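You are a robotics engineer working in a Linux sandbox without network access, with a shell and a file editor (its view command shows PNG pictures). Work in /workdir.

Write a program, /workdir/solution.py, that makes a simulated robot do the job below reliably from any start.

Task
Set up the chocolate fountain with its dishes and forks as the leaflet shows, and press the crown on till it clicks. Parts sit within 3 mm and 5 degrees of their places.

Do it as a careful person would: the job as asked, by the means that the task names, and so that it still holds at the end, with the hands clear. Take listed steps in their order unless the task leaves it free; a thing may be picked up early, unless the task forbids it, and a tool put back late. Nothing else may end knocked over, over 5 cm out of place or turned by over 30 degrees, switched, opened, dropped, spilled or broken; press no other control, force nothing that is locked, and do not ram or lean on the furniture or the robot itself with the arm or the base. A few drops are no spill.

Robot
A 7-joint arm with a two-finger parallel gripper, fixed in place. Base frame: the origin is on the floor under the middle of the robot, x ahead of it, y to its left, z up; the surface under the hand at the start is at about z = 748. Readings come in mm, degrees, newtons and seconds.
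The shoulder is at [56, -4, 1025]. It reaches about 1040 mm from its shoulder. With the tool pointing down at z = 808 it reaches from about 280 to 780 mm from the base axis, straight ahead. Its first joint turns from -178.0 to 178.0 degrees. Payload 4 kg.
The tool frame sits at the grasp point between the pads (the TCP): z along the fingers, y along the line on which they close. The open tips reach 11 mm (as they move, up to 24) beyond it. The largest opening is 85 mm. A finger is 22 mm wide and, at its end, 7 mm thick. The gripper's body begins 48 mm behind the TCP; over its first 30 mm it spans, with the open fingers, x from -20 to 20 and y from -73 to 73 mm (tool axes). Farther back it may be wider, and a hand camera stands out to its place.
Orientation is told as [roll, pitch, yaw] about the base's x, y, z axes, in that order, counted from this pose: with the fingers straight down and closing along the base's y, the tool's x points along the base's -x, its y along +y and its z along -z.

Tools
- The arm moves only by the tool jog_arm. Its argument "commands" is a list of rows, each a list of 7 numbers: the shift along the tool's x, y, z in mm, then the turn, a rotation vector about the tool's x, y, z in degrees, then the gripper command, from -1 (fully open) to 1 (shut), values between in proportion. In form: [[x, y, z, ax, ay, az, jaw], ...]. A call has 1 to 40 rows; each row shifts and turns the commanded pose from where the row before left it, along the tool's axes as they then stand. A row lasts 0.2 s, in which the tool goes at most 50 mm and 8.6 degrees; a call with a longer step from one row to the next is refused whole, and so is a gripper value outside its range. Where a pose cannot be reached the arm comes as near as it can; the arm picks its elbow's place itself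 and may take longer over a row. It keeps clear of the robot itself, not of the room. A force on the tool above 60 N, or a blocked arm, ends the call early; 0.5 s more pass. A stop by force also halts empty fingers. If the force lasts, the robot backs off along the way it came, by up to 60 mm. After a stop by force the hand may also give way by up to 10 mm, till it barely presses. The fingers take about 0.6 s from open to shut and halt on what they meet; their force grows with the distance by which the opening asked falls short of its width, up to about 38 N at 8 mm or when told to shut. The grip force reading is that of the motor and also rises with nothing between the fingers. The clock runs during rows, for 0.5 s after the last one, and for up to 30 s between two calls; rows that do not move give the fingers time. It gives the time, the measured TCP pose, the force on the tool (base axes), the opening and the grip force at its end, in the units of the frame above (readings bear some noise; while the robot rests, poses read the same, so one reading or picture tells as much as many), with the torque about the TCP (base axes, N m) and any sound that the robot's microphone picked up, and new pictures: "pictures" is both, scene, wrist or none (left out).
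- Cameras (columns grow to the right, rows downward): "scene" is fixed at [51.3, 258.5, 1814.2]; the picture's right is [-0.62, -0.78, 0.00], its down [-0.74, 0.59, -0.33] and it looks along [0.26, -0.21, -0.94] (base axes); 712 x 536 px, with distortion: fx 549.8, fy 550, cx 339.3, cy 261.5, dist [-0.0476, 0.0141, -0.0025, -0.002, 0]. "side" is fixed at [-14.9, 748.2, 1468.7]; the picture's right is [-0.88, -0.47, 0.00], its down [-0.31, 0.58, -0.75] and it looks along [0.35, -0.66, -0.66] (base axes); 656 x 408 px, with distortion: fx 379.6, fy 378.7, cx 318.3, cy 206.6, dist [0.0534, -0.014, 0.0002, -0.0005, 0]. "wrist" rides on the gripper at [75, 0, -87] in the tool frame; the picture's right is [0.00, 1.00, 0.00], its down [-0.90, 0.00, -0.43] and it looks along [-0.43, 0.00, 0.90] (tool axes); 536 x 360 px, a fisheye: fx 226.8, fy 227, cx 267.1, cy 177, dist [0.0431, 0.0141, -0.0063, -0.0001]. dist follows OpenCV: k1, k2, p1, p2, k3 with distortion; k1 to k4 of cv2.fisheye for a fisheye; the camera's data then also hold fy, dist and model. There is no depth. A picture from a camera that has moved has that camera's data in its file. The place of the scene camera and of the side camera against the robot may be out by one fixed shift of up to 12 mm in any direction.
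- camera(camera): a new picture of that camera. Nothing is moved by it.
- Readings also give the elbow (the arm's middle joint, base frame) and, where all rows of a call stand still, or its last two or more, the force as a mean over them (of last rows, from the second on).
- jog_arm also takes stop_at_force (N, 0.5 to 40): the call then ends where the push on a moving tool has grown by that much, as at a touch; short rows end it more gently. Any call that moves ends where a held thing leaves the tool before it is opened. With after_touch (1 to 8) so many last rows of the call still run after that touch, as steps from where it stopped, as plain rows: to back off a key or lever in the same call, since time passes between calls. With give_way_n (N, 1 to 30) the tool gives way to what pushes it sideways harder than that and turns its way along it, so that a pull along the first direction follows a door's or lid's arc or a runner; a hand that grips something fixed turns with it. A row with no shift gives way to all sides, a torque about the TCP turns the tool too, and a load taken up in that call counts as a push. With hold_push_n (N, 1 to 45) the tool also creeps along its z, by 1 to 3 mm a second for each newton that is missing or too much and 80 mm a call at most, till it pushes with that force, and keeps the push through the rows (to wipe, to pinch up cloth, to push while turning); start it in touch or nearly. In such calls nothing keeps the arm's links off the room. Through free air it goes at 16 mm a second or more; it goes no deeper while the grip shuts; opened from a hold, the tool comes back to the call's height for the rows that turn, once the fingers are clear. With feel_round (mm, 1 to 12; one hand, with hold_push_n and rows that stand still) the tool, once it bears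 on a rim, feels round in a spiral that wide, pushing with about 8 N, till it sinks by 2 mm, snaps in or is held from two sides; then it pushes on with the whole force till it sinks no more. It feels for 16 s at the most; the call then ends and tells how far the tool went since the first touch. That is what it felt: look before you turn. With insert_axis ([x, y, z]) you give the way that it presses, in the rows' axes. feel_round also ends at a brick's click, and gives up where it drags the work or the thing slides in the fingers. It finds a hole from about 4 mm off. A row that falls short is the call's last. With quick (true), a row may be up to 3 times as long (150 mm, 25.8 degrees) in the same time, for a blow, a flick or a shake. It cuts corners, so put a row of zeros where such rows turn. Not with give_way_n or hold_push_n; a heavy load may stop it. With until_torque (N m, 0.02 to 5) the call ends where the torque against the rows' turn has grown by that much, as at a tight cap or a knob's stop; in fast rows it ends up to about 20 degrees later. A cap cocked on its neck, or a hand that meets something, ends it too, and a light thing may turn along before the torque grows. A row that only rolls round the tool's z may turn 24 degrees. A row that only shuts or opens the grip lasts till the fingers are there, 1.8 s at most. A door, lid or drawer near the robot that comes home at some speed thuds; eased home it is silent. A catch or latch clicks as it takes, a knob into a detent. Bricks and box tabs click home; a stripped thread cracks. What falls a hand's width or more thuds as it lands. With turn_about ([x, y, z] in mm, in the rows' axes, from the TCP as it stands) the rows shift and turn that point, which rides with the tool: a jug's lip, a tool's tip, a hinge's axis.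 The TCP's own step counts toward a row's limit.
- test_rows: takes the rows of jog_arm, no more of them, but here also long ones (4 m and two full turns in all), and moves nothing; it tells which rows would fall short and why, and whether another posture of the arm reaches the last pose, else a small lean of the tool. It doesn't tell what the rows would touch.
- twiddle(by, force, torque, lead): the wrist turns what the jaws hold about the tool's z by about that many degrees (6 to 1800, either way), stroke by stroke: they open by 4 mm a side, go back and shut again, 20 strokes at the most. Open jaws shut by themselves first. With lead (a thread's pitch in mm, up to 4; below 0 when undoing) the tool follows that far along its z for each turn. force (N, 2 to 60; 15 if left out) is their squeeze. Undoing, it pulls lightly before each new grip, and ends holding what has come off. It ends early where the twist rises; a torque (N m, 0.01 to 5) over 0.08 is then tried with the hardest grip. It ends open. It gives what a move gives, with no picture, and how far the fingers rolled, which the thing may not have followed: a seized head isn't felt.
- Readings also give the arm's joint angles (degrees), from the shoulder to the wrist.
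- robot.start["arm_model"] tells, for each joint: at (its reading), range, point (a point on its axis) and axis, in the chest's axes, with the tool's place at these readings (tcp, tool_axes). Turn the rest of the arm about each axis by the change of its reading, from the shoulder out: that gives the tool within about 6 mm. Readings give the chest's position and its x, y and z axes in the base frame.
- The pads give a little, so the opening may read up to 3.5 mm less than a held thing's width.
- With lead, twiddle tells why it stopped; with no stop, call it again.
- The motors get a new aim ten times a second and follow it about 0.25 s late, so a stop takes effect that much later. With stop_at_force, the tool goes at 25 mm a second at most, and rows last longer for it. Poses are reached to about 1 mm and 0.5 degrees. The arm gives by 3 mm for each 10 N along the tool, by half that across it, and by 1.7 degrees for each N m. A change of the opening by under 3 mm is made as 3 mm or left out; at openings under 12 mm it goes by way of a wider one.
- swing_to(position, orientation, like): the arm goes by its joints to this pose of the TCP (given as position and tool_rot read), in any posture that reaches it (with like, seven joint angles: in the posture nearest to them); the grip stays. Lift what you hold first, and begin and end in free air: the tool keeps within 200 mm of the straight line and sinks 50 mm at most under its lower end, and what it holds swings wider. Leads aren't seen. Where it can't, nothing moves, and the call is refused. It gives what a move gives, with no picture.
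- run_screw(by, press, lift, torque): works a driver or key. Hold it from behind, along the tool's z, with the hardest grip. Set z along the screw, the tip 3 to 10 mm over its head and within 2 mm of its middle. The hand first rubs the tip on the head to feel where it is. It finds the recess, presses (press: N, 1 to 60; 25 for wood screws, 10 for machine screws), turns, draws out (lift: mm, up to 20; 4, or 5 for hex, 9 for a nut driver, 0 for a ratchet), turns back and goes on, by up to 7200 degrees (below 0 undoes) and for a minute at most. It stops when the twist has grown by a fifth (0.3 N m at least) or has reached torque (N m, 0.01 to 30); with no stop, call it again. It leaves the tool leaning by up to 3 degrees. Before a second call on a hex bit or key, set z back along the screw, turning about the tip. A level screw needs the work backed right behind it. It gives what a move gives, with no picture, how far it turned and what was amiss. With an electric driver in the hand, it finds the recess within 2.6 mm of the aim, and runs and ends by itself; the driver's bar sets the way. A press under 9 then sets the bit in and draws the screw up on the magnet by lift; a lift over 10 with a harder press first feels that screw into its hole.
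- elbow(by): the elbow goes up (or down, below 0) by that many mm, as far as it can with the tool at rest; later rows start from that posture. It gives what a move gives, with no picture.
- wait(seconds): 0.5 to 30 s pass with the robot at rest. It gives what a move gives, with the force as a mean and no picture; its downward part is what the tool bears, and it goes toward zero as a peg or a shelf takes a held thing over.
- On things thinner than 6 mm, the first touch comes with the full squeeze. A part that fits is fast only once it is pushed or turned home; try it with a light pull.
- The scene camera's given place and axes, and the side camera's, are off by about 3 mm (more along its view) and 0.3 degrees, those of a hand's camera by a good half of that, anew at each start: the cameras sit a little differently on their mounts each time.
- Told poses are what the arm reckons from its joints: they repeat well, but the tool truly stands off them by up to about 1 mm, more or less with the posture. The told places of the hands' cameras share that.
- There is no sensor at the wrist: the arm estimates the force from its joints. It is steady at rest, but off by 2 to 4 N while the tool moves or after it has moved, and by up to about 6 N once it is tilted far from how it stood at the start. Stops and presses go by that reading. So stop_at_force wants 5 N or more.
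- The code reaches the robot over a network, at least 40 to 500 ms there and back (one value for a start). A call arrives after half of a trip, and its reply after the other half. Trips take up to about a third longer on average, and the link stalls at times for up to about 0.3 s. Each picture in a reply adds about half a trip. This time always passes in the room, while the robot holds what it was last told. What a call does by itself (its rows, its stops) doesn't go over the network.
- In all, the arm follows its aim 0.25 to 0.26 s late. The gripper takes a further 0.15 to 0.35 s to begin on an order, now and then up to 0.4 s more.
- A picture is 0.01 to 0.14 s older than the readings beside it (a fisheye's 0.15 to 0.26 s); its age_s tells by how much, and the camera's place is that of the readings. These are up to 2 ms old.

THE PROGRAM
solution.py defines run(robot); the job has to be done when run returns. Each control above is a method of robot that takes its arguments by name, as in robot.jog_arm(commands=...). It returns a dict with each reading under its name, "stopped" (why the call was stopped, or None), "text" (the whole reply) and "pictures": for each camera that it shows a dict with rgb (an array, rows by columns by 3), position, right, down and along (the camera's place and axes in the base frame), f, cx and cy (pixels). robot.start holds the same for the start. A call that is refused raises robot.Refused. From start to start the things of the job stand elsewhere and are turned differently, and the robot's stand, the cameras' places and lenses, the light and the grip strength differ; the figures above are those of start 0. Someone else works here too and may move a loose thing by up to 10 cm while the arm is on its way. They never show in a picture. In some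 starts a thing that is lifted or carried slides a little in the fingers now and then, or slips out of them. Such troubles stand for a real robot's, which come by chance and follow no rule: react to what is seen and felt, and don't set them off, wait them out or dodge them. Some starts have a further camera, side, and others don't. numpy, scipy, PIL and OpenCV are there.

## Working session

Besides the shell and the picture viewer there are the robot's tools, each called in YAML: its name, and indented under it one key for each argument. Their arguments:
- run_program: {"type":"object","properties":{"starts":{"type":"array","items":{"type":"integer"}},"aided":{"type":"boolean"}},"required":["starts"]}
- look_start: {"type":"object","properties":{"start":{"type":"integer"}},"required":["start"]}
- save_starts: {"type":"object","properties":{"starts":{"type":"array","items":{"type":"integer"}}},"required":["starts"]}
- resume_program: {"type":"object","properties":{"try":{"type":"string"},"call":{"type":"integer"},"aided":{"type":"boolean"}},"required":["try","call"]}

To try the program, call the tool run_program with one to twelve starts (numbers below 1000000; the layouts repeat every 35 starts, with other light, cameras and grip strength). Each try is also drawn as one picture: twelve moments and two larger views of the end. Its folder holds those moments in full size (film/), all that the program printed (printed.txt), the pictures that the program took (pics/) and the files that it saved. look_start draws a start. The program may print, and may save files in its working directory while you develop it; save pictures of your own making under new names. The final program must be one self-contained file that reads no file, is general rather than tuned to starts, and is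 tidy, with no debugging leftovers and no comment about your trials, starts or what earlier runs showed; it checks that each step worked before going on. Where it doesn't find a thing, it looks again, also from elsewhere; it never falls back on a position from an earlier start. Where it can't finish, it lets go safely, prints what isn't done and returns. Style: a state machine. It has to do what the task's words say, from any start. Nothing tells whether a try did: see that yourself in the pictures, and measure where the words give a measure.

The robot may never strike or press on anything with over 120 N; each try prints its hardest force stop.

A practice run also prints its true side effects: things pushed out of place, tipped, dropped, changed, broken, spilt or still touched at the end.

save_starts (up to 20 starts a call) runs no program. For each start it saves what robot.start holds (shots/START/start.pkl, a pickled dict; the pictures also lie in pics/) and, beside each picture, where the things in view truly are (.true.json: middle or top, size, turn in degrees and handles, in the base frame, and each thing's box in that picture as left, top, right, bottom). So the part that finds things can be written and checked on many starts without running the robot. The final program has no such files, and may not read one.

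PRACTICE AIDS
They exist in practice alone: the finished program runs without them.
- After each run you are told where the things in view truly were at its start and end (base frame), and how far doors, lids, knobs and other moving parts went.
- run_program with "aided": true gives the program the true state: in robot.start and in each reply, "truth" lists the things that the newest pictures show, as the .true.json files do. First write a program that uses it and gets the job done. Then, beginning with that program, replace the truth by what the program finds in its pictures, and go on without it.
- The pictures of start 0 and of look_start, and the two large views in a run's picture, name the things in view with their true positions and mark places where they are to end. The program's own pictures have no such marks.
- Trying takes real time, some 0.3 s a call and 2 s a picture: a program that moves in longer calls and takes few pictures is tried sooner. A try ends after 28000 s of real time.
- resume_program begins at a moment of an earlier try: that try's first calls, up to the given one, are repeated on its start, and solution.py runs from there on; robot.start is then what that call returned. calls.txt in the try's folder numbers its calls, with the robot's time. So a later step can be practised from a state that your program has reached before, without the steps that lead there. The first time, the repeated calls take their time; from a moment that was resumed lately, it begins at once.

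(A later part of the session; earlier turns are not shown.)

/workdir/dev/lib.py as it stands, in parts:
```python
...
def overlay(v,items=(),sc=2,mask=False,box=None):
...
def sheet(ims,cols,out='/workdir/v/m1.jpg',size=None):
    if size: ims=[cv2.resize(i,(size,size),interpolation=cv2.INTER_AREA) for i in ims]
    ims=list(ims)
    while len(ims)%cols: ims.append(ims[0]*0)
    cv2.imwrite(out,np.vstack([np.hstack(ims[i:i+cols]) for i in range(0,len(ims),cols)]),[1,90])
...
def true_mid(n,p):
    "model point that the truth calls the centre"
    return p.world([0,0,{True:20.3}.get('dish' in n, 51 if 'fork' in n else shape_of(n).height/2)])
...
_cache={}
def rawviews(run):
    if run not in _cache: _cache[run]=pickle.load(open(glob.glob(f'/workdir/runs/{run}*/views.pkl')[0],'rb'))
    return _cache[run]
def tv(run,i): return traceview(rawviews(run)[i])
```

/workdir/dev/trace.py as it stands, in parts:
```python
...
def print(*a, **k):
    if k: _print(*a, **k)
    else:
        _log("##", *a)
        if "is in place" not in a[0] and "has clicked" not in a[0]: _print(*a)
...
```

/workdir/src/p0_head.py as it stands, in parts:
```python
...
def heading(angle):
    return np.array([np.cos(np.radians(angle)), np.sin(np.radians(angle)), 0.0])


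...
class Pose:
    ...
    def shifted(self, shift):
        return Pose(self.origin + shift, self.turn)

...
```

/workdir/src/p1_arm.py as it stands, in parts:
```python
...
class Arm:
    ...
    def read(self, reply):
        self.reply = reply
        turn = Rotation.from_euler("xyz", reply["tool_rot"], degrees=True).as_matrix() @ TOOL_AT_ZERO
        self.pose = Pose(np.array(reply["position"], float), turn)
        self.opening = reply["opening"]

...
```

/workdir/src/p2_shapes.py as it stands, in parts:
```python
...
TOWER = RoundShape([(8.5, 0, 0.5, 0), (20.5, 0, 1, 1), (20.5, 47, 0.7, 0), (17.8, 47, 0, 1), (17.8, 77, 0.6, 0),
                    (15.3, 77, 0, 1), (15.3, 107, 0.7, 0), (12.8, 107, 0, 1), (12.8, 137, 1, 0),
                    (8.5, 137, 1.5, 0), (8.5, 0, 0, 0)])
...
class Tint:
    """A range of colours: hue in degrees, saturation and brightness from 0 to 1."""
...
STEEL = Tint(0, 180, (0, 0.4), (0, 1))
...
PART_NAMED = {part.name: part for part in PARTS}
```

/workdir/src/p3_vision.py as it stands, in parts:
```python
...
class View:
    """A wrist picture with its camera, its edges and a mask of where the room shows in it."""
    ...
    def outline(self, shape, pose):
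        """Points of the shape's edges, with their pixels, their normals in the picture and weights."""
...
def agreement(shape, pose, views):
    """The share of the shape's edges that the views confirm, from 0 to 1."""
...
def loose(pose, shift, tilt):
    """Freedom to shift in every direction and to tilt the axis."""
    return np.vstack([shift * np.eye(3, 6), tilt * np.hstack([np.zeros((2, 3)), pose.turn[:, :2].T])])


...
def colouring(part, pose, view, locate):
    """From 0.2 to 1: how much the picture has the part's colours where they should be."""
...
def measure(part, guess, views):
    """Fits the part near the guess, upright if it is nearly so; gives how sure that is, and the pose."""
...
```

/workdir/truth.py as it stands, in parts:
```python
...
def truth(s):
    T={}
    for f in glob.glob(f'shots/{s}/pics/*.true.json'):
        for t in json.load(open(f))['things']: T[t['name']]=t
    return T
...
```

```bash
cd /workdir && cat src/p2_shapes.py; cat dev/lib.py; ls runs/020_start222/pics | head -5
```

```text
# ---------------------------------------------------------------- what the things look like

def circle(radius, z, count):
    angles = (np.arange(count) + 0.5) * 2 * np.pi / count
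    cos, sin = np.cos(angles), np.sin(angles)
    return np.column_stack([radius * cos, radius * sin, np.full(count, z)]), np.column_stack([-sin, cos, 0 * cos])


class RoundShape:
    """A solid of revolution.

    profile: (radius, height, edge, side) round its section; `edge` tells how plainly that corner
    shows as a ring, `side` how plainly the wall from there to the next corner shows in outline.
    """

    MARGIN = 50

    def __init__(self, profile):
        self.profile = np.array(profile, float)
        radii, heights = self.profile[:, 0], self.profile[:, 1]
        self.radius, self.height = radii.max(), heights.max()
        self.tips, self.slender = self.height > self.radius, self.height > 2 * self.radius
        self.middle = np.array([0, 0, (heights.min() + self.height) / 2])
        rise = np.diff(heights)
        rise[np.abs(rise) < 0.01] = 0.01
        self.slope = np.diff(radii) / rise
        self.offset = radii[:-1] - self.slope * heights[:-1]
        self.low = np.minimum(heights[:-1], heights[:-1] + rise)
        self.high = np.maximum(heights[:-1], heights[:-1] + rise)
        self.hull = np.vstack([circle(radius, z, 16)[0] for radius, z in self.profile[:, :2]])
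        section = np.ones((2 * int(self.height + 2 * self.MARGIN), 2 * int(self.radius + self.MARGIN)), np.uint8)
        cv2.fillPoly(section, [np.rint(2 * (self.profile[:, :2] + [0, self.MARGIN])).astype(np.int32)], 0)
        self.distances = cv2.distanceTransform(section, cv2.DIST_L2, 5) / 2
        self.thinning = 2 if self.radius > 15 else 1
        self.rings = []
        for radius, z, edge, _ in self.profile[self.profile[:, 2] > 0]:
            count = int(np.clip(1.6 * radius, 16, 56))
            self.rings.append((*circle(radius, z, count), np.full(count, edge * 2 * np.pi * radius / count)))

    def distance(self, points):
        """How near the points come to the solid, up to about MARGIN."""
        cells = np.column_stack([points[:, 2] + self.MARGIN, np.hypot(points[:, 0], points[:, 1])])
        rows, columns = np.clip(np.rint(2 * cells).astype(int), 0, np.array(self.distances.shape) - 1).T
        return self.distances[rows, columns].min()

    def skin(self, index):
        """Points and outward normals on the surface between a corner and the next."""
        (r1, z1), (r2, z2) = self.profile[index:index + 2, :2]
        shares = (0.5,) if np.hypot(r2 - r1, z2 - z1) < 8 else (0.3, 0.65)
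        points = np.vstack([circle(r1 + share * (r2 - r1), z1 + share * (z2 - z1), 12)[0] for share in shares])
        return points, unit((z2 - z1) * unit(points * [1, 1, 0]) - (r2 - r1) * UP)

    def resting(self, place, support, tilt, direction):
        """The pose with its middle over the place and its lowest point on the support."""
        pose = Pose.along(np.zeros(3), rotation(tilt * heading(direction + 90)) @ UP)
        x, y, _ = place - pose.world(self.middle)
        return Pose(np.array([x, y, support - pose.world(self.hull)[:, 2].min()]), pose.turn)

    def hides(self, points, eye):
        """Which of the points the solid covers, seen from the eye."""
        ray = unit(eye - points)
        z, dz = points[:, 2:], ray[:, 2:]
        radius, growth = self.offset + self.slope * z, self.slope * dz
        a = (ray[:, :2] ** 2).sum(1)[:, None] - growth ** 2 + 1e-12
        b = (points * ray)[:, :2].sum(1)[:, None] - radius * growth
        c = (points[:, :2] ** 2).sum(1)[:, None] - radius ** 2
        root = b * b - a * c
        hidden = np.zeros(len(points), bool)
        for sign in (-1, 1):
            distance = (sign * np.sqrt(np.maximum(root, 0)) - b) / a
            level = z + distance * dz
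            hidden |= ((root > 0) & (distance > 1.5) & (level >= self.low) & (level <= self.high)).any(1)
        return hidden

    def contours(self, eye):
        """Points, directions and weights of the edges that show from the eye."""
        pieces = list(self.rings)
        for (r1, z1, _, side), (r2, z2, _, _) in zip(self.profile[:-1], self.profile[1:]):
            if not side:
                continue
            cosine = (r1 + (r2 - r1) / (z2 - z1) * (eye[2] - z1)) / (np.hypot(*eye[:2]) + 1e-9)
            if abs(cosine) >= 1:
                continue
            length = np.hypot(r2 - r1, z2 - z1)
            count = int(length / 4) + 1
            for sign in (-1, 1):
                outward = heading(azimuth(eye) + sign * np.degrees(np.arccos(cosine)))
                first, line = (r1 + 0.02) * outward + z1 * UP, (r2 - r1) * outward + (z2 - z1) * UP
                points = first + np.outer((np.arange(count) + 0.5) / count, line)
                pieces.append((points, np.tile(unit(line), (count, 1)), np.full(count, side * length / count)))
        points, directions, weights = (np.concatenate(column) for column in zip(*pieces))
        shown = ~self.hides(points, eye)
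        return points[shown], directions[shown], weights[shown]


def tier_shape(rim, bore, collar, top):
    neck = top - 14
    return RoundShape([(rim, 0.8, 1, 0.5), (0.72 * rim, 0.55 * neck, 0, 0.5), (collar, neck, 0, 0.5),
                       (collar, top, 0.7, 0), (bore, top, 1.5, 0), (bore, neck - 2.5, 0.4, 0), (rim - 2, 0, 0, 0)])


BASIN = RoundShape([(5, 3.5, 1.5, 0), (5, 0, 0, 0), (49, 0, 0, 0.7), (69.4, 30, 1, 0), (46.8, 3.5, 0.4, 0),
                    (26, 3.5, 0, 0), (26, 21, 0.7, 0), (20.9, 20, 1, 0), (20.9, 3.5, 0, 0), (5, 3.5, 0, 0)])
AUGER = RoundShape([(0, 0, 0, 0), (7.8, 0, 1, 1), (7.8, 118, 0, 0), (4, 118, 0, 1), (4, 130, 1, 0), (0, 130, 0, 0)])
TOWER = RoundShape([(8.5, 0, 0.5, 0), (20.5, 0, 1, 1), (20.5, 47, 0.7, 0), (17.8, 47, 0, 1), (17.8, 77, 0.6, 0),
                    (15.3, 77, 0, 1), (15.3, 107, 0.7, 0), (12.8, 107, 0, 1), (12.8, 137, 1, 0),
                    (8.5, 137, 1.5, 0), (8.5, 0, 0, 0)])
LARGE_TIER = tier_shape(60, 18.1, 22.2, 33)
MIDDLE_TIER = tier_shape(49, 15.6, 19.6, 29.6)
SMALL_TIER = tier_shape(38, 13.1, 17.0, 26.5)
CROWN = RoundShape([(13, 0, 0, 0), (17, 0, 0.7, 1), (17, 13, 0, 1), (21, 24, 1, 0), (15, 13, 0.6, 0),
                    (8.5, 13, 1.5, 0), (8.5, 9, 0, 0), (13, 9, 0, 0), (13, 0, 0, 0)])
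DISH = RoundShape([(0, 0, 0, 0), (21.7, 0, 0.7, 1), (24.2, 37, 1, 0), (21.1, 37, 1, 0), (21, 34, 0, 0), (0, 39, 0, 0)])
FORK = RoundShape([(1.5, 0, 0, 0), (1.5, 54, 0, 0), (6.4, 54, 1, 1), (6.4, 101, 1, 0), (0, 102, 0, 0)])
LYING_AUGER = RoundShape([(0, 0, 0, 0), (7.8, 0, 1, 1.5), (7.8, 20, 0.7, 0), (4.2, 20, 0, 0.7), (4.2, 123, 0, 1),
                          (2.5, 130, 1.5, 0), (0, 130, 0, 0)])
LYING_FORK = RoundShape([(1.5, 8, 0, 0.6), (1.5, 54, 0, 0), (6.4, 54, 1, 1), (6.4, 101, 1, 0), (0, 102, 0, 0)])
FORK_TUBE = RoundShape([(0, -3, 0, 0), (8.5, -3, 0, 0), (8.5, 54, 0, 0), (0, 54, 0, 0)])
AUGER_PEG = RoundShape([(0, 0, 0, 0), (4, 0, 0, 0), (4, 20, 0, 0), (0, 20, 0, 0)])


class TrayShape:
    """The fountain's base with its tray; the origin is on the table under the fountain's axis."""

    TOP = 16.0
    CORNERS = np.array([(82, 130, TOP), (-162, 130, TOP), (-162, -130, TOP), (82, -130, TOP)])
    HOLDERS = {"green": (22, 108), "blue": (-52, 108), "orange": (22, -108), "purple": (-52, -108)}
    RECESSES = {"strawberry": (-126, 96), "marshmallow": (-126, 32), "banana": (-126, -32), "fudge": (-126, -96)}
    DRUM = RoundShape([(0, TOP, 0, 0), (67.6, TOP, 1, 0), (56, 60, 0, 0), (52.3, 60, 0.4, 0), (52.3, 56, 0, 0),
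                       (4, 56, 0, 0), (4, 76, 0, 0), (0, 76, 0, 0)])
    HOLDER = RoundShape([(8.8, TOP, 0, 0), (8.8, 52.5, 1.5, 0), (8.8, 71, 1.5, 0), (4, 70.5, 2, 0), (4, TOP, 0, 0)])
    RECESS = RoundShape([(22.5, TOP, 0.7, 0), (22.5, 8, 0, 0)])
    middle = np.array([-40, 0, 40.0])
    thinning = 5

    def __init__(self):
        self.members = [(self.DRUM, np.zeros(3))]
        self.members += [(self.HOLDER, np.array([x, y, 0.0])) for x, y in self.HOLDERS.values()]
        self.members += [(self.RECESS, np.array([x, y, 0.0])) for x, y in self.RECESSES.values()]

    def contours(self, eye):
        pieces = []
        for shape, place in self.members:
            points, directions, weights = shape.contours(eye - place)
            pieces.append((points + place, directions, weights))
        for first, last in zip(self.CORNERS, np.roll(self.CORNERS, 1, 0)):
            points = np.linspace(first, last, 26)[1:-1]
            pieces.append((points, np.tile(unit(last - first), (24, 1)), np.full(24, 4.0)))
        points, directions, weights = (np.concatenate(column) for column in zip(*pieces))
        shown = ~self.DRUM.hides(points, eye)
        return points[shown], directions[shown], weights[shown]


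TRAY = TrayShape()


def hand_blocks(opening):
    """The fingers, their links and the palm as blocks: eight corners each, in the tool frame."""
    half, tip = opening / 2, fingertip_reach(opening)
    sections = [(11, [(half, tip), (half + 7.5, tip), (half + 7.5, tip - 38), (half, tip - 38)]),
                (13.5, [(half + 7, tip - 20), (half + 26, tip - 48), (half + 24, tip - 58), (half + 2, tip - 44)]),
                (19.5, [(half + 3, tip - 42), (half + 14, tip - 42), (20, -84), (6, -78)]),
                (10, [(half + 18, tip - 46), (half + 31, tip - 48), (half / 3 + 60, -88), (half / 3 + 46, -88)]),
                (30, [(0, -59), (38, -63), (42, -110), (0, -110)])]
    return np.array([[(x, side * y, z) for x in (-depth, depth) for y, z in section]
                     for depth, section in sections for side in (-1, 1)])


def hand_points(opening):
    """Points all over the hand, the wrist and the camera, in the tool frame."""
    camera = np.array([(x, y, z) for y in (-23, 23) for x, z in ((55, -66), (100, -72), (100, -120), (55, -120))])
    points = [circle(46, z, 24)[0] for z in range(-110, -330, -14)]
    for block in [*hand_blocks(opening), camera]:
        near, far = block[:4], block[4:]
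        rim = [np.linspace(a, b, int(np.linalg.norm(a - b) / 9) + 2) for a, b in zip(near, np.roll(near, 1, 0))]
        points += [np.vstack(rim) + share * (far[0] - near[0]) for share in (0, 0.25, 0.5, 0.75, 1)]
    return np.vstack(points)


# ---------------------------------------------------------------- the parts

@dataclass(frozen=True)
class Tint:
    """A range of colours: hue in degrees, saturation and brightness from 0 to 1."""
    hue: float
    hue_spread: float
    saturation: tuple
    brightness: tuple = (0.1, 1.0)

    def likeness(self, hsv):
        def within(value, low, high, margin):
            return np.clip(1 + np.minimum(value - low, high - value) / margin, 0, 1)

        return (within(wrapped(hsv[..., 0] - self.hue), -self.hue_spread, self.hue_spread, 0.5 * self.hue_spread)
                * within(hsv[..., 1], *self.saturation, 0.08) * within(hsv[..., 2], *self.brightness, 0.1))


@dataclass(eq=False)
class Part:
    name: str
    shape: RoundShape
    tints: dict                # colour of the surface that begins at each of these profile corners
    seat: tuple                # where its foot ends, in the tray's frame
    entry: float               # height of its foot when it starts onto its seat
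    grip_band: tuple           # the pads stay above the first height and bear round the second
    grip_width: float
    leans: tuple               # the hand's lean against its axis: best, least, most
    resting_tilt: float = 0.0  # how it leans when it lies over a mat's edge
    stand: RoundShape = None   # what it comes on, if it does not stand by itself
    lying: RoundShape = None   # its outline when it lies on its side, if that is another
    centred_on: str = None

    def __post_init__(self):
        self.patches = [(tint, *self.shape.skin(index)) for index, tint in self.tints.items()]

    @property
    def in_fountain(self):
        return self.seat[:2] == (0, 0)

    @property
    def seat_tolerance(self):
        """How far above its seat a touch still means that the part is home."""
        return 3.0 if self.shape is BASIN else min((self.entry - self.seat[2]) / 2, 6.0)

    def outline(self, pose):
        return self.lying if self.lying and pose.tilt > 45 else self.shape

    def hold(self, lean):
        """Its pose in the tool frame when it is gripped with the hand at this lean.

        Gripped from the side, it has the pads' leading corner pass its axis by less than its radius.
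        """
        x, turn = -np.clip(lean / 6, -6, 6), hand_axes(0, lean).T
        sin, cos = abs(turn[0, 2]), -turn[2, 2]
        height = self.grip_band[0] + (11 - abs(x)) * sin
        origin = np.array([x, 0, fingertip_reach(self.grip_width)]) - height * turn[:, 2]
        if abs(lean) > 50:
            passing = max(17 * cos, -5 * cos) - min(self.grip_width / 2 - 1.5, 10)
            origin += passing * np.sign(lean) * turn[:, 0]
        return Pose(origin, turn)


STEEL = Tint(0, 180, (0, 0.4), (0, 1))
DISH_TINTS = {"fudge": (Tint(24, 9, (0.3, 1)), Tint(33, 7, (0.45, 0.88), (0.25, 1))),
              "banana": (Tint(52, 14, (0.3, 1)), Tint(58, 22, (0.08, 0.4), (0.5, 1))),
              "marshmallow": (Tint(-25, 35, (0.1, 0.45), (0.3, 1)), Tint(0, 180, (0, 0.14), (0.5, 1))),
              "strawberry": (Tint(0, 11, (0.4, 1)), Tint(1, 9, (0.65, 1)))}
FORK_TINTS = {"green": Tint(124, 28, (0.28, 1)), "blue": Tint(218, 13, (0.4, 1)),
              "orange": Tint(28, 13, (0.5, 1), (0.45, 1)), "purple": Tint(276, 30, (0.28, 1))}

PARTS = [
    Part("basin", BASIN, {3: STEEL}, (0, 0, 56), 78, (6, 15), 52, (30, 15, 40)),
    Part("auger", AUGER, {1: Tint(0, 180, (0, 0.25), (0.4, 1))}, (0, 0, 60), 80, (96, 110), 15, (10, -10, 65),
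         stand=AUGER_PEG, lying=LYING_AUGER),
    Part("tower", TOWER, {3: STEEL, 7: STEEL}, (0, 0, 60), 192, (110, 124), 25.3, (15, -10, 35), centred_on="basin"),
    Part("large tier", LARGE_TIER, {0: STEEL}, (0, 0, 90), 198, (20.5, 28), 44.5, (35, 35, 45), 9, centred_on="tower"),
    Part("middle tier", MIDDLE_TIER, {0: STEEL}, (0, 0, 123), 198, (17.5, 25), 39, (25, 15, 45), 9, centred_on="tower"),
    Part("small tier", SMALL_TIER, {0: STEEL}, (0, 0, 156), 198, (14.5, 22), 33.8, (25, 5, 45), 9, centred_on="tower"),
    Part("crown", CROWN, {3: STEEL}, (0, 0, 189), 198, (5, 23), 39, (10, -30, 40), 23, centred_on="tower"),
    *(Part(f"{food} dish", DISH, {1: wall, 2: wall, 4: filling}, (*TRAY.RECESSES[food], 8), 17, (16, 35), 48,
           (5, -35, 35), 22) for food, (wall, filling) in DISH_TINTS.items()),
    *(Part(f"{colour} fork", FORK, {2: tint}, (*TRAY.HOLDERS[colour], 16), 71, (70, 86), 12.8, (5, -10, 65),
           stand=FORK_TUBE, lying=LYING_FORK) for colour, tint in FORK_TINTS.items()),
]
PART_NAMED = {part.name: part for part in PARTS}

import pickle,glob,sys,time,json,os
import numpy as np
np.set_printoptions(precision=2,suppress=True,linewidth=170)
for _f in sorted(glob.glob('/workdir/src/p[0-9]_*.py')): exec(compile(open(_f).read(),_f,'exec'))
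def loadviews(f,mount=np.zeros(6)):
    V=pickle.load(open(f,'rb')); out=[]
    for v in V:
        w=View(v['pic'],Pose(v['position'],v['axes']),v['opening'],mount); w.tag=v['tag']; w.truth={t['name']:t for t in v.get('truth') or []}; w.raw=v['pic']['rgb']; out.append(w)
    return out
def logviews(f,mount=np.zeros(6)):
    out=[]
    for d in pickle.load(open(f,'rb')):
        if 'wrist' in (d.get('pictures') or {}):
            R=Rotation.from_euler('xyz',d['tool_rot'],degrees=True).as_matrix()@TOOL_AT_ZERO
            w=View(d['pictures']['wrist'],Pose(np.array(d['position']),R),d['opening'],mount); w.truth={t['name']:t for t in d.get('truth') or []}; w.raw=d['pictures']['wrist']['rgb']; out.append(w)
    return out
def overlay(v,items=(),sc=2,mask=False,box=None):
    im=cv2.resize(v.raw[:,:,::-1],None,fx=sc,fy=sc,interpolation=cv2.INTER_CUBIC)
    if mask:
        cs,_=cv2.findContours(cv2.resize(v.mask,None,fx=sc,fy=sc,interpolation=cv2.INTER_NEAREST),cv2.RETR_LIST,cv2.CHAIN_APPROX_NONE); cv2.drawContours(im,cs,-1,(255,0,255),1)
    for shape,pose in items:
        _,px,_,_=v.outline(shape,pose)
        for u in px[v.shows(px)]: cv2.circle(im,tuple(((u+.5)*sc-.5).round().astype(int).tolist()),1,(0,255,0),-1)
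    if box is not None:
        (x,y),h=box; im=cv2.getRectSubPix(im,(int(2*h*sc),int(2*h*sc)),(float((x+.5)*sc),float((y+.5)*sc)))
    return im
def sheet(ims,cols,out='/workdir/v/m1.jpg',size=None):
    if size: ims=[cv2.resize(i,(size,size),interpolation=cv2.INTER_AREA) for i in ims]
    ims=list(ims)
    while len(ims)%cols: ims.append(ims[0]*0)
    cv2.imwrite(out,np.vstack([np.hstack(ims[i:i+cols]) for i in range(0,len(ims),cols)]),[1,90])
def true_tray(t): 
    R=rotation([0,0,t['yaw']+90]); return Pose(np.array([*t['centre'][:2],748.])+R@[40,0,0],R)
def shape_of(n):
    if 'dish' in n: return DISH
    if 'fork' in n: return FORK
    for k,s in dict(basin=BASIN,auger=AUGER,tower=TOWER,crown=CROWN,large=LARGE_TIER,middle=MIDDLE_TIER,small=SMALL_TIER).items():
        if k in n: return s
def true_mid(n,p):
    "model point that the truth calls the centre"
    return p.world([0,0,{True:20.3}.get('dish' in n, 51 if 'fork' in n else shape_of(n).height/2)])
def tname(part,T):
    w=part.name.split(); return [n for n in T if all(x in n for x in w)][0]
def traceview(v):
    pic=dict(v['pic']); pic['rgb']=cv2.imdecode(pic['rgb'],1)
    w=View(pic,Pose(v['position'],v['axes']),v['opening'],v['mount']); w.raw=pic['rgb']; w.truth={t['name']:t for t in v.get('truth') or []}
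    w.part=PART_NAMED.get(v['part']); w.hold=v['hold'] and Pose(*v['hold']); w.tray=v['tray'] and Pose(*v['tray']); w.tag=v['tag']
    w.loose={PART_NAMED[n]:Pose(*p) for n,p in v['loose'].items()}; w.placed={PART_NAMED[n]:Pose(*p) for n,p in v['placed'].items()}
    return w
_cache={}
def rawviews(run):
    if run not in _cache: _cache[run]=pickle.load(open(glob.glob(f'/workdir/runs/{run}*/views.pkl')[0],'rb'))
    return _cache[run]
def tv(run,i): return traceview(rawviews(run)[i])
000_scene.json
000_scene.png
000_side.json
000_side.png
000_wrist.json
```

```bash
cd /workdir && cat > /tmp/a.py <<'E'
exec(open('dev/lib.py').read())
ims=[]
for i in (27,28,29):
    v=tv('020_start222',i); p=v.loose[PART_NAMED['tower']]
    ims.append(overlay(v,[(TOWER,p)],mask=True)); ims.append(overlay(v,[]))
    print(agreement(TOWER,p,[v]), colouring(PART_NAMED['tower'],p,v,View.project))
sheet([cv2.resize(i,None,fx=.75,fy=.75) for i in ims],2)
E
python /tmp/a.py
```

```text
0.5211048674620669 0.7440040906447627
0.5562394221512572 0.8837671910136569
0.5002307503235385 0.2
```

View /workdir/v/m1.jpg

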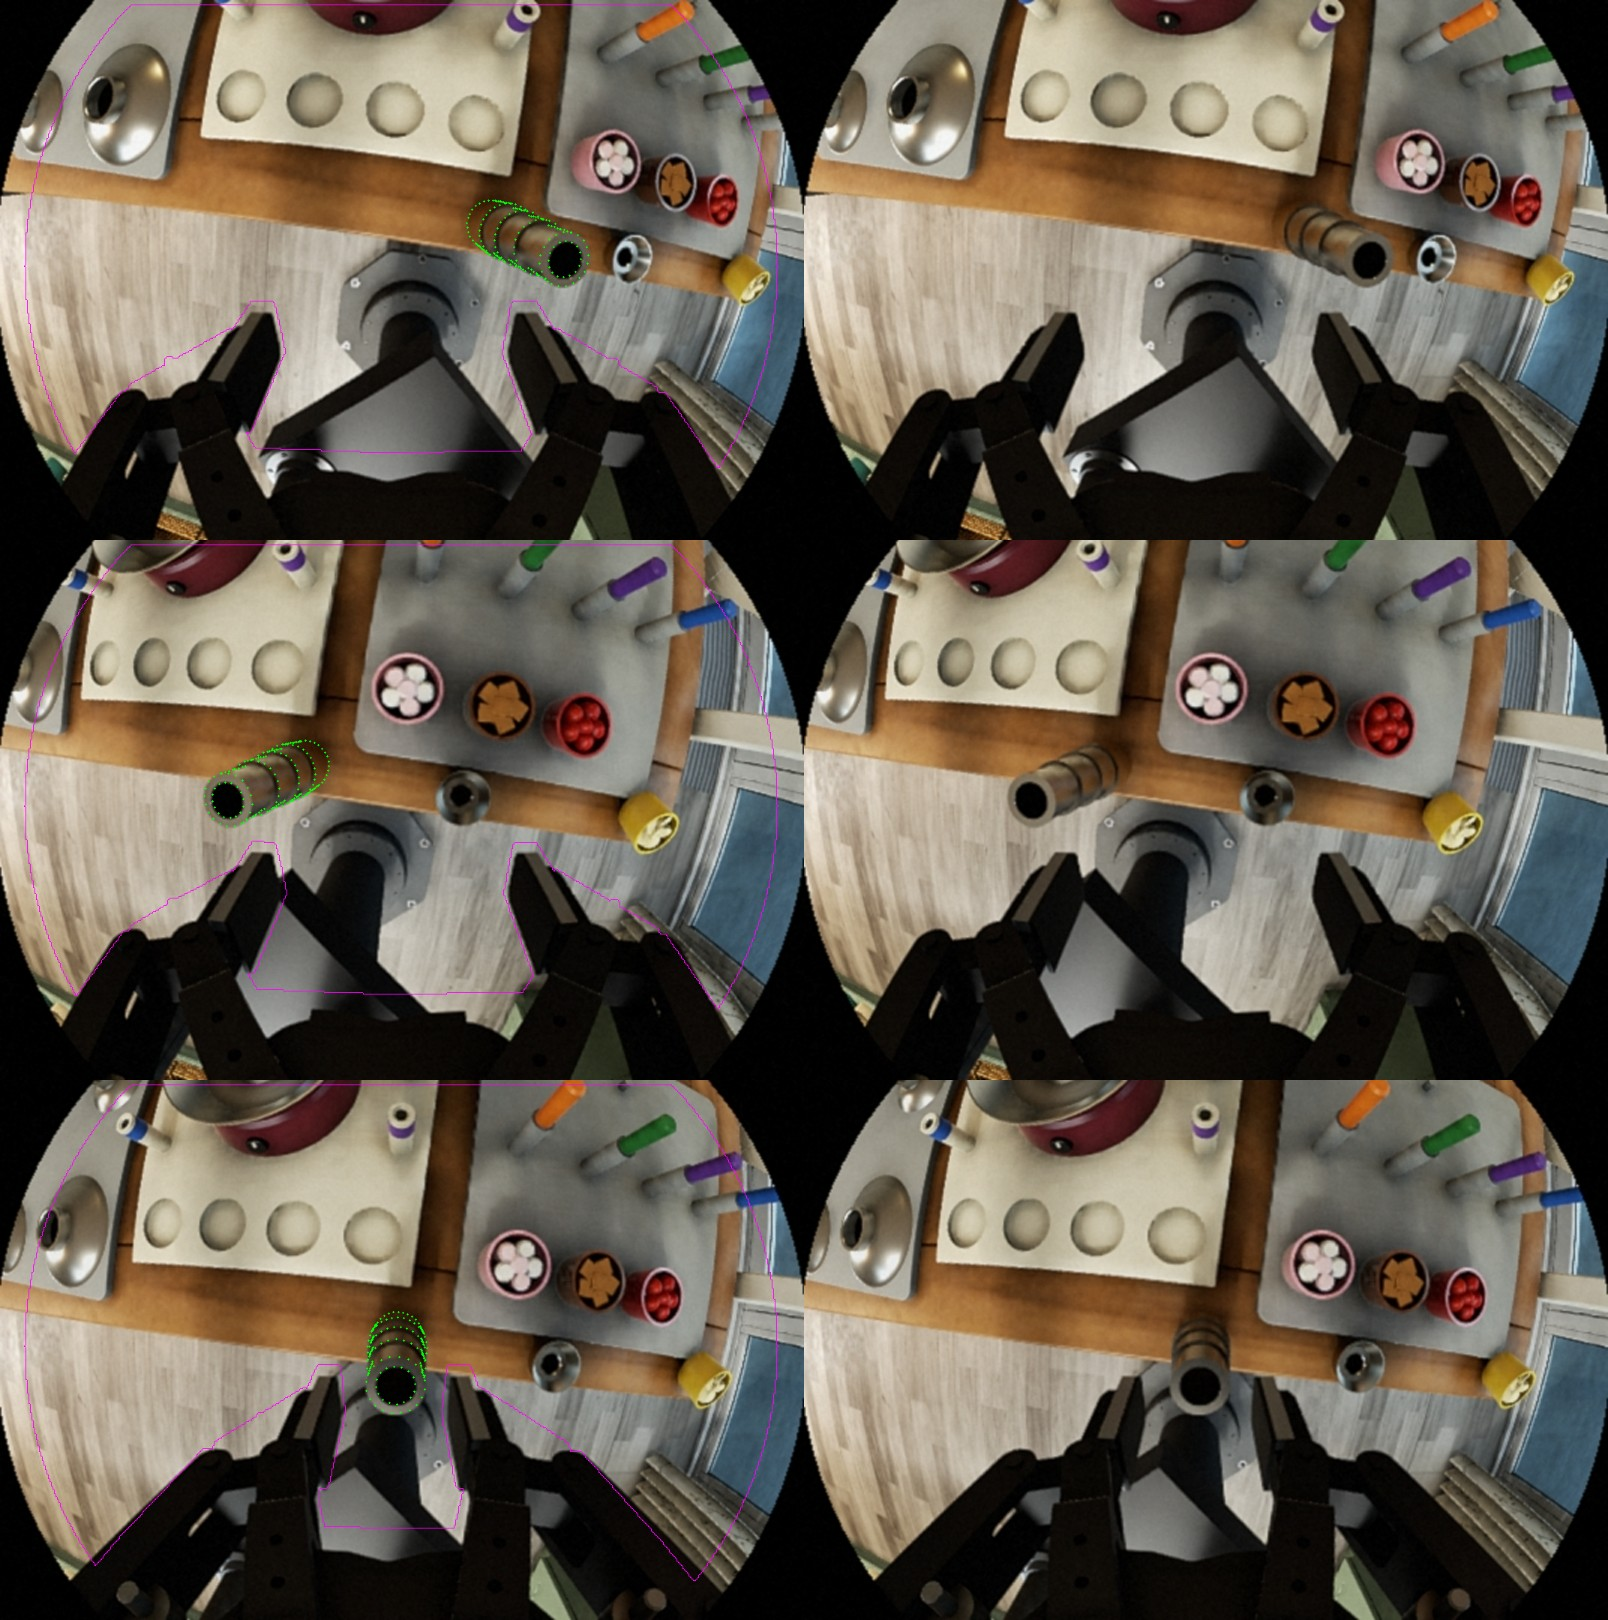

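```bash
cd /workdir && cat dev/trace.py | head -90; ls runs | cut -c1-3 | uniq -c | tail -12
```

```text
# ---- development tracing
import pickle as _pickle, time as _time, functools as _ft
np.set_printoptions(precision=1, suppress=True, linewidth=200)
_out = open("trace.txt", "w"); _views = []; _J = []; _calls = [0]; _truth = {}
def _log(*a): print(*a, file=_out, flush=True)
def _fmt(p):
    if p is None: return "None"
    t = _J[0].table.tray
    return f"{t.local(p.origin) + [0,0,t.origin[2]-748] if t else p.origin} tilt {p.tilt:.1f}"
def _true(part):
    for n, t in _truth.items():
        if all(w in n for w in part.name.split()): return t
def _err(part, p):
    t = _true(part)
    if t is None or p is None: return ""
    h = 20.3 if part.shape is DISH else 68 if part.shape is TOWER else part.shape.height / 2
    return f" ERR {p.world([0,0,h]) - t['centre']} truetilt {t['tilt']}"
def _wrap(owner, name, after):
    f = getattr(owner, name) if not isinstance(owner, dict) else owner[name]
    @_ft.wraps(f)
    def g(*a, **k):
        r = f(*a, **k); after(r, *a, **k); return r
    if isinstance(owner, dict): owner[name] = g
    else: setattr(owner, name, g)
_init = Job.__init__
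def _init2(self, robot):
    _J.append(self); _init(self, robot)
Job.__init__ = _init2
def _look(self):
    d = self.robot.camera(camera="wrist"); _calls[0] += 1; picture = d["pictures"]["wrist"]
    _truth.clear(); _truth.update({t["name"]: t for t in d.get("truth") or []})
    t = self.table
    _views.append(dict(tag=_calls[0], pic={k: (cv2.imencode(".png", v)[1] if k == "rgb" else v) for k, v in picture.items()}, truth=d.get("truth"), position=self.arm.pose.origin, axes=self.arm.pose.turn, opening=self.arm.opening,
        mount=self.mount, part=self.part and self.part.name, hold=self.hold and (self.hold.origin.copy(), self.hold.turn), tray=t.tray and (t.tray.origin, t.tray.turn),
        loose={p.name: (q.origin, q.turn) for p, q in t.loose.items()}, placed={p.name: (q.origin, q.turn) for p, q in t.placed.items()}))
    _log(f"  view {len(_views)-1} call {_calls[0]}")
    return View(picture, self.arm.pose, self.arm.opening, self.mount)
Job.look = _look
def _jog(r, self, rows, **o):
    _calls[0] += 1; d = self.reply
    extra = {k: v for k, v in d.items() if k not in ("stopped", "text", "time", "position", "tool_rot", "force", "ft_torque", "opening", "gripper_force", "joint angles", "elbow", "chest position", "chest axes", "pictures", "truth", "mean force", "stops so far", "joints allow a turn about the tool's z of") and not k.startswith("stopped in")}
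    if d["stopped"] or extra or o: _log(f"  jog {_calls[0]} {o} {_fmt(self.pose)} F {d['force']} w {d['opening']} {(d['stopped'] or '')[:60]} {extra or ''}")
_wrap(Arm, "jog", _jog)
def _swing(r, self, p): _calls[0] += 1; _log(f"  swing {_calls[0]} {r} {self.reply['joint angles']}")
_wrap(Arm, "swing", _swing)
_le = Arm.lift_elbow
def _le2(self):
    b = self.reply; _le(self)
    if self.reply is not b:
        _calls[0] += 1; _log(f"  elbow {_calls[0]} {b['joint angles']} -> {self.reply['joint angles']} dt {self.reply['time'] - b['time']:.1f} moved {np.array(self.reply['position']) - b['position']}")
Arm.lift_elbow = _le2
_wrap(Job, "seated", lambda r, self, part, v: _log(f"  seated {part.name} {likeness(part, r, v) if r else 0:.2f} {_fmt(r)}{_err(part, r)}"))
def _follow(r, self, poses, *a, **o):
    if not r and not self.reply["stopped"]: _log("  SHORT", _fmt(self.pose), "goal", _fmt(poses[-1]), self.reply["joint angles"], self.reply["text"].split("\n")[-1][:200])
_wrap(Arm, "follow", _follow)
_wrap(Arm, "grip", lambda r, self, w: w == 0 and _log("  grip", self.opening, self.reply["gripper_force"]))
for _s in State:
    if _s is not State.DONE:
        _wrap(Job, _s.name.lower(), lambda r, self, _s=_s: _log(f"{_s.name} {self.part.name if self.part else ''} -> {r.name} t={self.arm.reply['time']:.0f} call {_calls[0]} cpu {_time.process_time():.0f} J3 {self.arm.reply['joint angles'][2]}"))
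_depth = [0]
_pick_out = pick_out
def pick_out(part, *a):
    _depth[0] += 1; r = _pick_out(part, *a); _depth[0] -= 1
    (r[0] > 0.4 or not _J[0].part or part is _J[0].part) and _log(f"  search {part.name} {r[0]:.2f} {_fmt(r[1])}{_err(part, r[1])}"); return r
_wrap(globals(), "measure", lambda r, part, g, v: _depth[0] or _log(f"  measure {r[0]:.2f} {np.array([likeness(part, r[1], [x]) * 100 for x in v]).round()} {_fmt(r[1])}{_err(part, r[1])}"))
_wrap(globals(), "measure_held", lambda r, part, im, h, v: _log(f"  held {r[0]:.2f} foot change {h.local(r[1].origin)} swing {angle_between(h.axis, r[1].axis):.1f}{_err(part, v.tool.carrying(r[1]))}"))
def _tray(r, self, views):
    t = _truth.get("chocolate fountain base"); p = self.table.tray
    held = [] if self.hold is None else [(self.part.shape, views[0].tool.carrying(self.hold))]
    _log(f"  tray {r} {agreement(TRAY, p, [v.behind(held + self.table.assembled()) for v in views]):.2f} {p.origin} {azimuth(p.turn[:,0]):.1f}" + (f" ERR {p.world([-40,0,38]) - t['centre']}" if t else ""))
_wrap(Job, "update_tray", _tray)
_wrap(Job, "notice_moves", lambda r, self, v: r and _log("## neighbour moved"))
_wrap(globals(), "calibrate", lambda r, *a: _log("  mount", r[1].round(2).tolist()))
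_wrap(Planner, "taking", lambda r, self, part, av: _log("  plan", r, r and hand_angles(tool_for(self.table.loose[part], r.spin, part.hold(r.lean)).turn)))
_print = print
def print(*a, **k):
    if k: _print(*a, **k)
    else:
        _log("##", *a)
        if "is in place" not in a[0] and "has clicked" not in a[0]: _print(*a)
_run = run
def run(robot):
    try: _run(robot)
    finally: _pickle.dump(_views, open("views.pkl", "wb"))
      8 009
      1 010
      3 011
      4 012
      1 013
      4 014
      4 015
     12 016
      6 017
     10 018
      6 019
     12 020
```

```bash
cd /workdir && cat > dev/takeview.py <<'E'
exec(open('dev/lib.py').read())
import re,collections
R=collections.defaultdict(list)
rng=np.random.default_rng(1)
for run in sorted(glob.glob('runs/020*')+glob.glob('runs/018*')):
    name=run.split('/')[1]; L=open(run+'/trace.txt').read().split('\n')
    for i,l in enumerate(L):
        if l.startswith('  plan'):
            m=[re.match(r'  view (\d+)',x) for x in L[i+1:i+4]]; m=[x for x in m if x]
            if not m: continue
            k=int(m[0][1]); v=tv(name,k); part=v.part; p=v.loose.get(part)
            if p is None: continue
            a,b=tv(name,k-2),tv(name,k-1)
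            t=[n for n in v.truth if all(w in n for w in part.name.split())]
            if not t: continue
            s,seen=measure(part,p,[a,b,v])
            err=np.linalg.norm((true_mid(part.name,seen)-v.truth[t[0]]['centre'])[:2])
            sh=part.outline(seen)
            ag=agreement(sh,seen,[v]); ag0=agreement(sh,seen,[a,b]); col=colouring(part,seen,v,View.project); col0=min(colouring(part,seen,x,View.project) for x in (a,b))
            wrong=[agreement(sh,seen.shifted(d*heading(rng.uniform(0,360))),[v]) for d in (8,15,30,60)]
            R[part.name.split()[-1] if 'tier' not in part.name else part.name].append((err,ag,ag0,col,col0,max(wrong),name[:3]+name[9:]))
    _cache.clear()
for k,r in R.items():
    A=np.array([x[:6] for x in r]); ok=A[:,0]<4
    print(k,len(r),'agree min/med',np.percentile(A[ok,1],[0,5,50]),'ratio min',(A[ok,1]/A[ok,2]).min().round(2),'col',np.percentile(A[ok,3],[0,5,50]),'col0',np.percentile(A[ok,4],[0,5,50]),'wrong',np.percentile(A[ok,5],[50,90,100]),'moved',[(round(x[0]),round(x[1],2),round(x[3],2)) for x in r if x[0]>=4])
E
time python dev/takeview.py
```

```text
basin 23 agree min/med [0.48 0.49 0.52] ratio min 0.86 col [1. 1. 1.] col0 [1. 1. 1.] wrong [0.14 0.16 0.17] moved [(72, 0.07, np.float64(1.0))]
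auger 22 agree min/med [0.41 0.42 0.5 ] ratio min 0.84 col [1. 1. 1.] col0 [0.68 0.9  1.  ] wrong [0.13 0.18 0.25] moved []
tower 29 agree min/med [0.5  0.5  0.56] ratio min 0.82 col [0.2 0.2 1. ] col0 [0.65 0.68 0.87] wrong [0.12 0.18 0.21] moved []
large tier 22 agree min/med [0.37 0.39 0.53] ratio min 0.59 col [1. 1. 1.] col0 [1. 1. 1.] wrong [0.13 0.15 0.18] moved [(73, 0.01, np.float64(1.0))]
middle tier 21 agree min/med [0.48 0.5  0.62] ratio min 1.0 col [1. 1. 1.] col0 [1. 1. 1.] wrong [0.11 0.13 0.14] moved []
small tier 21 agree min/med [0.5  0.51 0.56] ratio min 0.92 col [1. 1. 1.] col0 [1. 1. 1.] wrong [0.1  0.12 0.12] moved []
crown 20 agree min/med [0.35 0.38 0.46] ratio min 0.86 col [1. 1. 1.] col0 [1. 1. 1.] wrong [0.11 0.12 0.13] moved []
dish 91 agree min/med [0.32 0.58 0.73] ratio min 0.44 col [0.77 1.   1.  ] col0 [0.64 1.   1.  ] wrong [0.16 0.19 0.22] moved [(95, 0.0, np.float64(0.2))]
fork 93 agree min/med [0.49 0.54 0.67] ratio min 0.89 col [0.98 1.   1.  ] col0 [1. 1. 1.] wrong [0.08 0.23 0.32] moved [(52, 0.53, np.float64(1.0)), (52, 0.52, np.float64(1.0)), (52, 0.55, np.float64(0.93)), (52, 0.55, np.float64(1.0)), (52, 0.55, np.float64(1.0))]
real	0m38.227s
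user	1m7.420s
sys	0m0.629s
```

```bash
cd /workdir && cat dev/surv.py | head -50; cat > /tmp/a.py <<'E'
exec(open('dev/lib.py').read())
import re,collections,dataclasses
T=PART_NAMED['tower']
opts={'3,7':{3:STEEL,7:STEEL},'8':{8:STEEL},'7,8':{7:STEEL,8:STEEL},'wide':{3:Tint(0,180,(0,0.62),(0,1)),7:Tint(0,180,(0,0.62),(0,1))}}
P={k:dataclasses.replace(T,tints=t) for k,t in opts.items()}
R=collections.defaultdict(list)
for run in sorted(glob.glob('runs/020*')+glob.glob('runs/018*')+glob.glob('runs/016*')):
    name=run.split('/')[1]
    V=rawviews(name)
    for i,r in enumerate(V[:60]):
        if r['part']=='tower' and r['hold'] is None and 'tower' in r['loose'] and 'tower' not in r['placed']:
            v=tv(name,i); p=v.loose[T]
            if agreement(TOWER,p,[v])>0.3:
                for k,q in P.items(): R[k].append(colouring(q,p,v,View.project))
    _cache.clear()
for k,r in R.items(): print(k,len(r),np.percentile(r,[0,2,5,10,25,50]))
E
python /tmp/a.py; grep -h "fork" runs/0{18,20}*/trace.txt | grep -c missed
```

```text
exec(open('dev/lib.py').read())
for d in sys.argv[1:]:
    run=os.path.basename(d); V=rawviews(run); st=int(run.split('start')[1])
    i0=[i for i,v in enumerate(V) if v['part']][0]
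    views=[tv(run,i) for i in range(i0-7,i0)]; w=tv(run,i0); truth={}
    for v in views: truth.update(v.truth)
    J=Job.__new__(Job); T=J.table=Table(); T.frame=T.tray=w.tray
    class A: model=Kinematics(pickle.load(open(f'shots/{st%35}/start.pkl','rb')))
    J.arm=A; J.hold=None; J.survey_views=lambda: views; t0=time.time(); J.survey(); line=f'{run} {time.time()-t0:.0f}s'
    for part in PARTS:
        t=truth[tname(part,truth)]
        if part not in T.loose: line+=f' | {part.name} MISSING tilt {t["tilt"]}'; continue
        p=T.loose[part]; e=np.linalg.norm(true_mid(part.name,p)-t['centre']); s=likeness(part,p,clearest(views,p.world(part.shape.middle),3))
        if e>6 or s<0.38 or part.shape is AUGER: line+=f' | {part.name} {s:.2f} err {e:.0f}'
    print(line,flush=True); _cache.clear()
3,7 117 [0.2  0.2  0.2  0.69 0.87 1.  ]
8 117 [0.5 1.  1.  1.  1.  1. ]
7,8 117 [0.58 1.   1.   1.   1.   1.  ]
wide 117 [0.99 1.   1.   1.   1.   1.  ]
0
```

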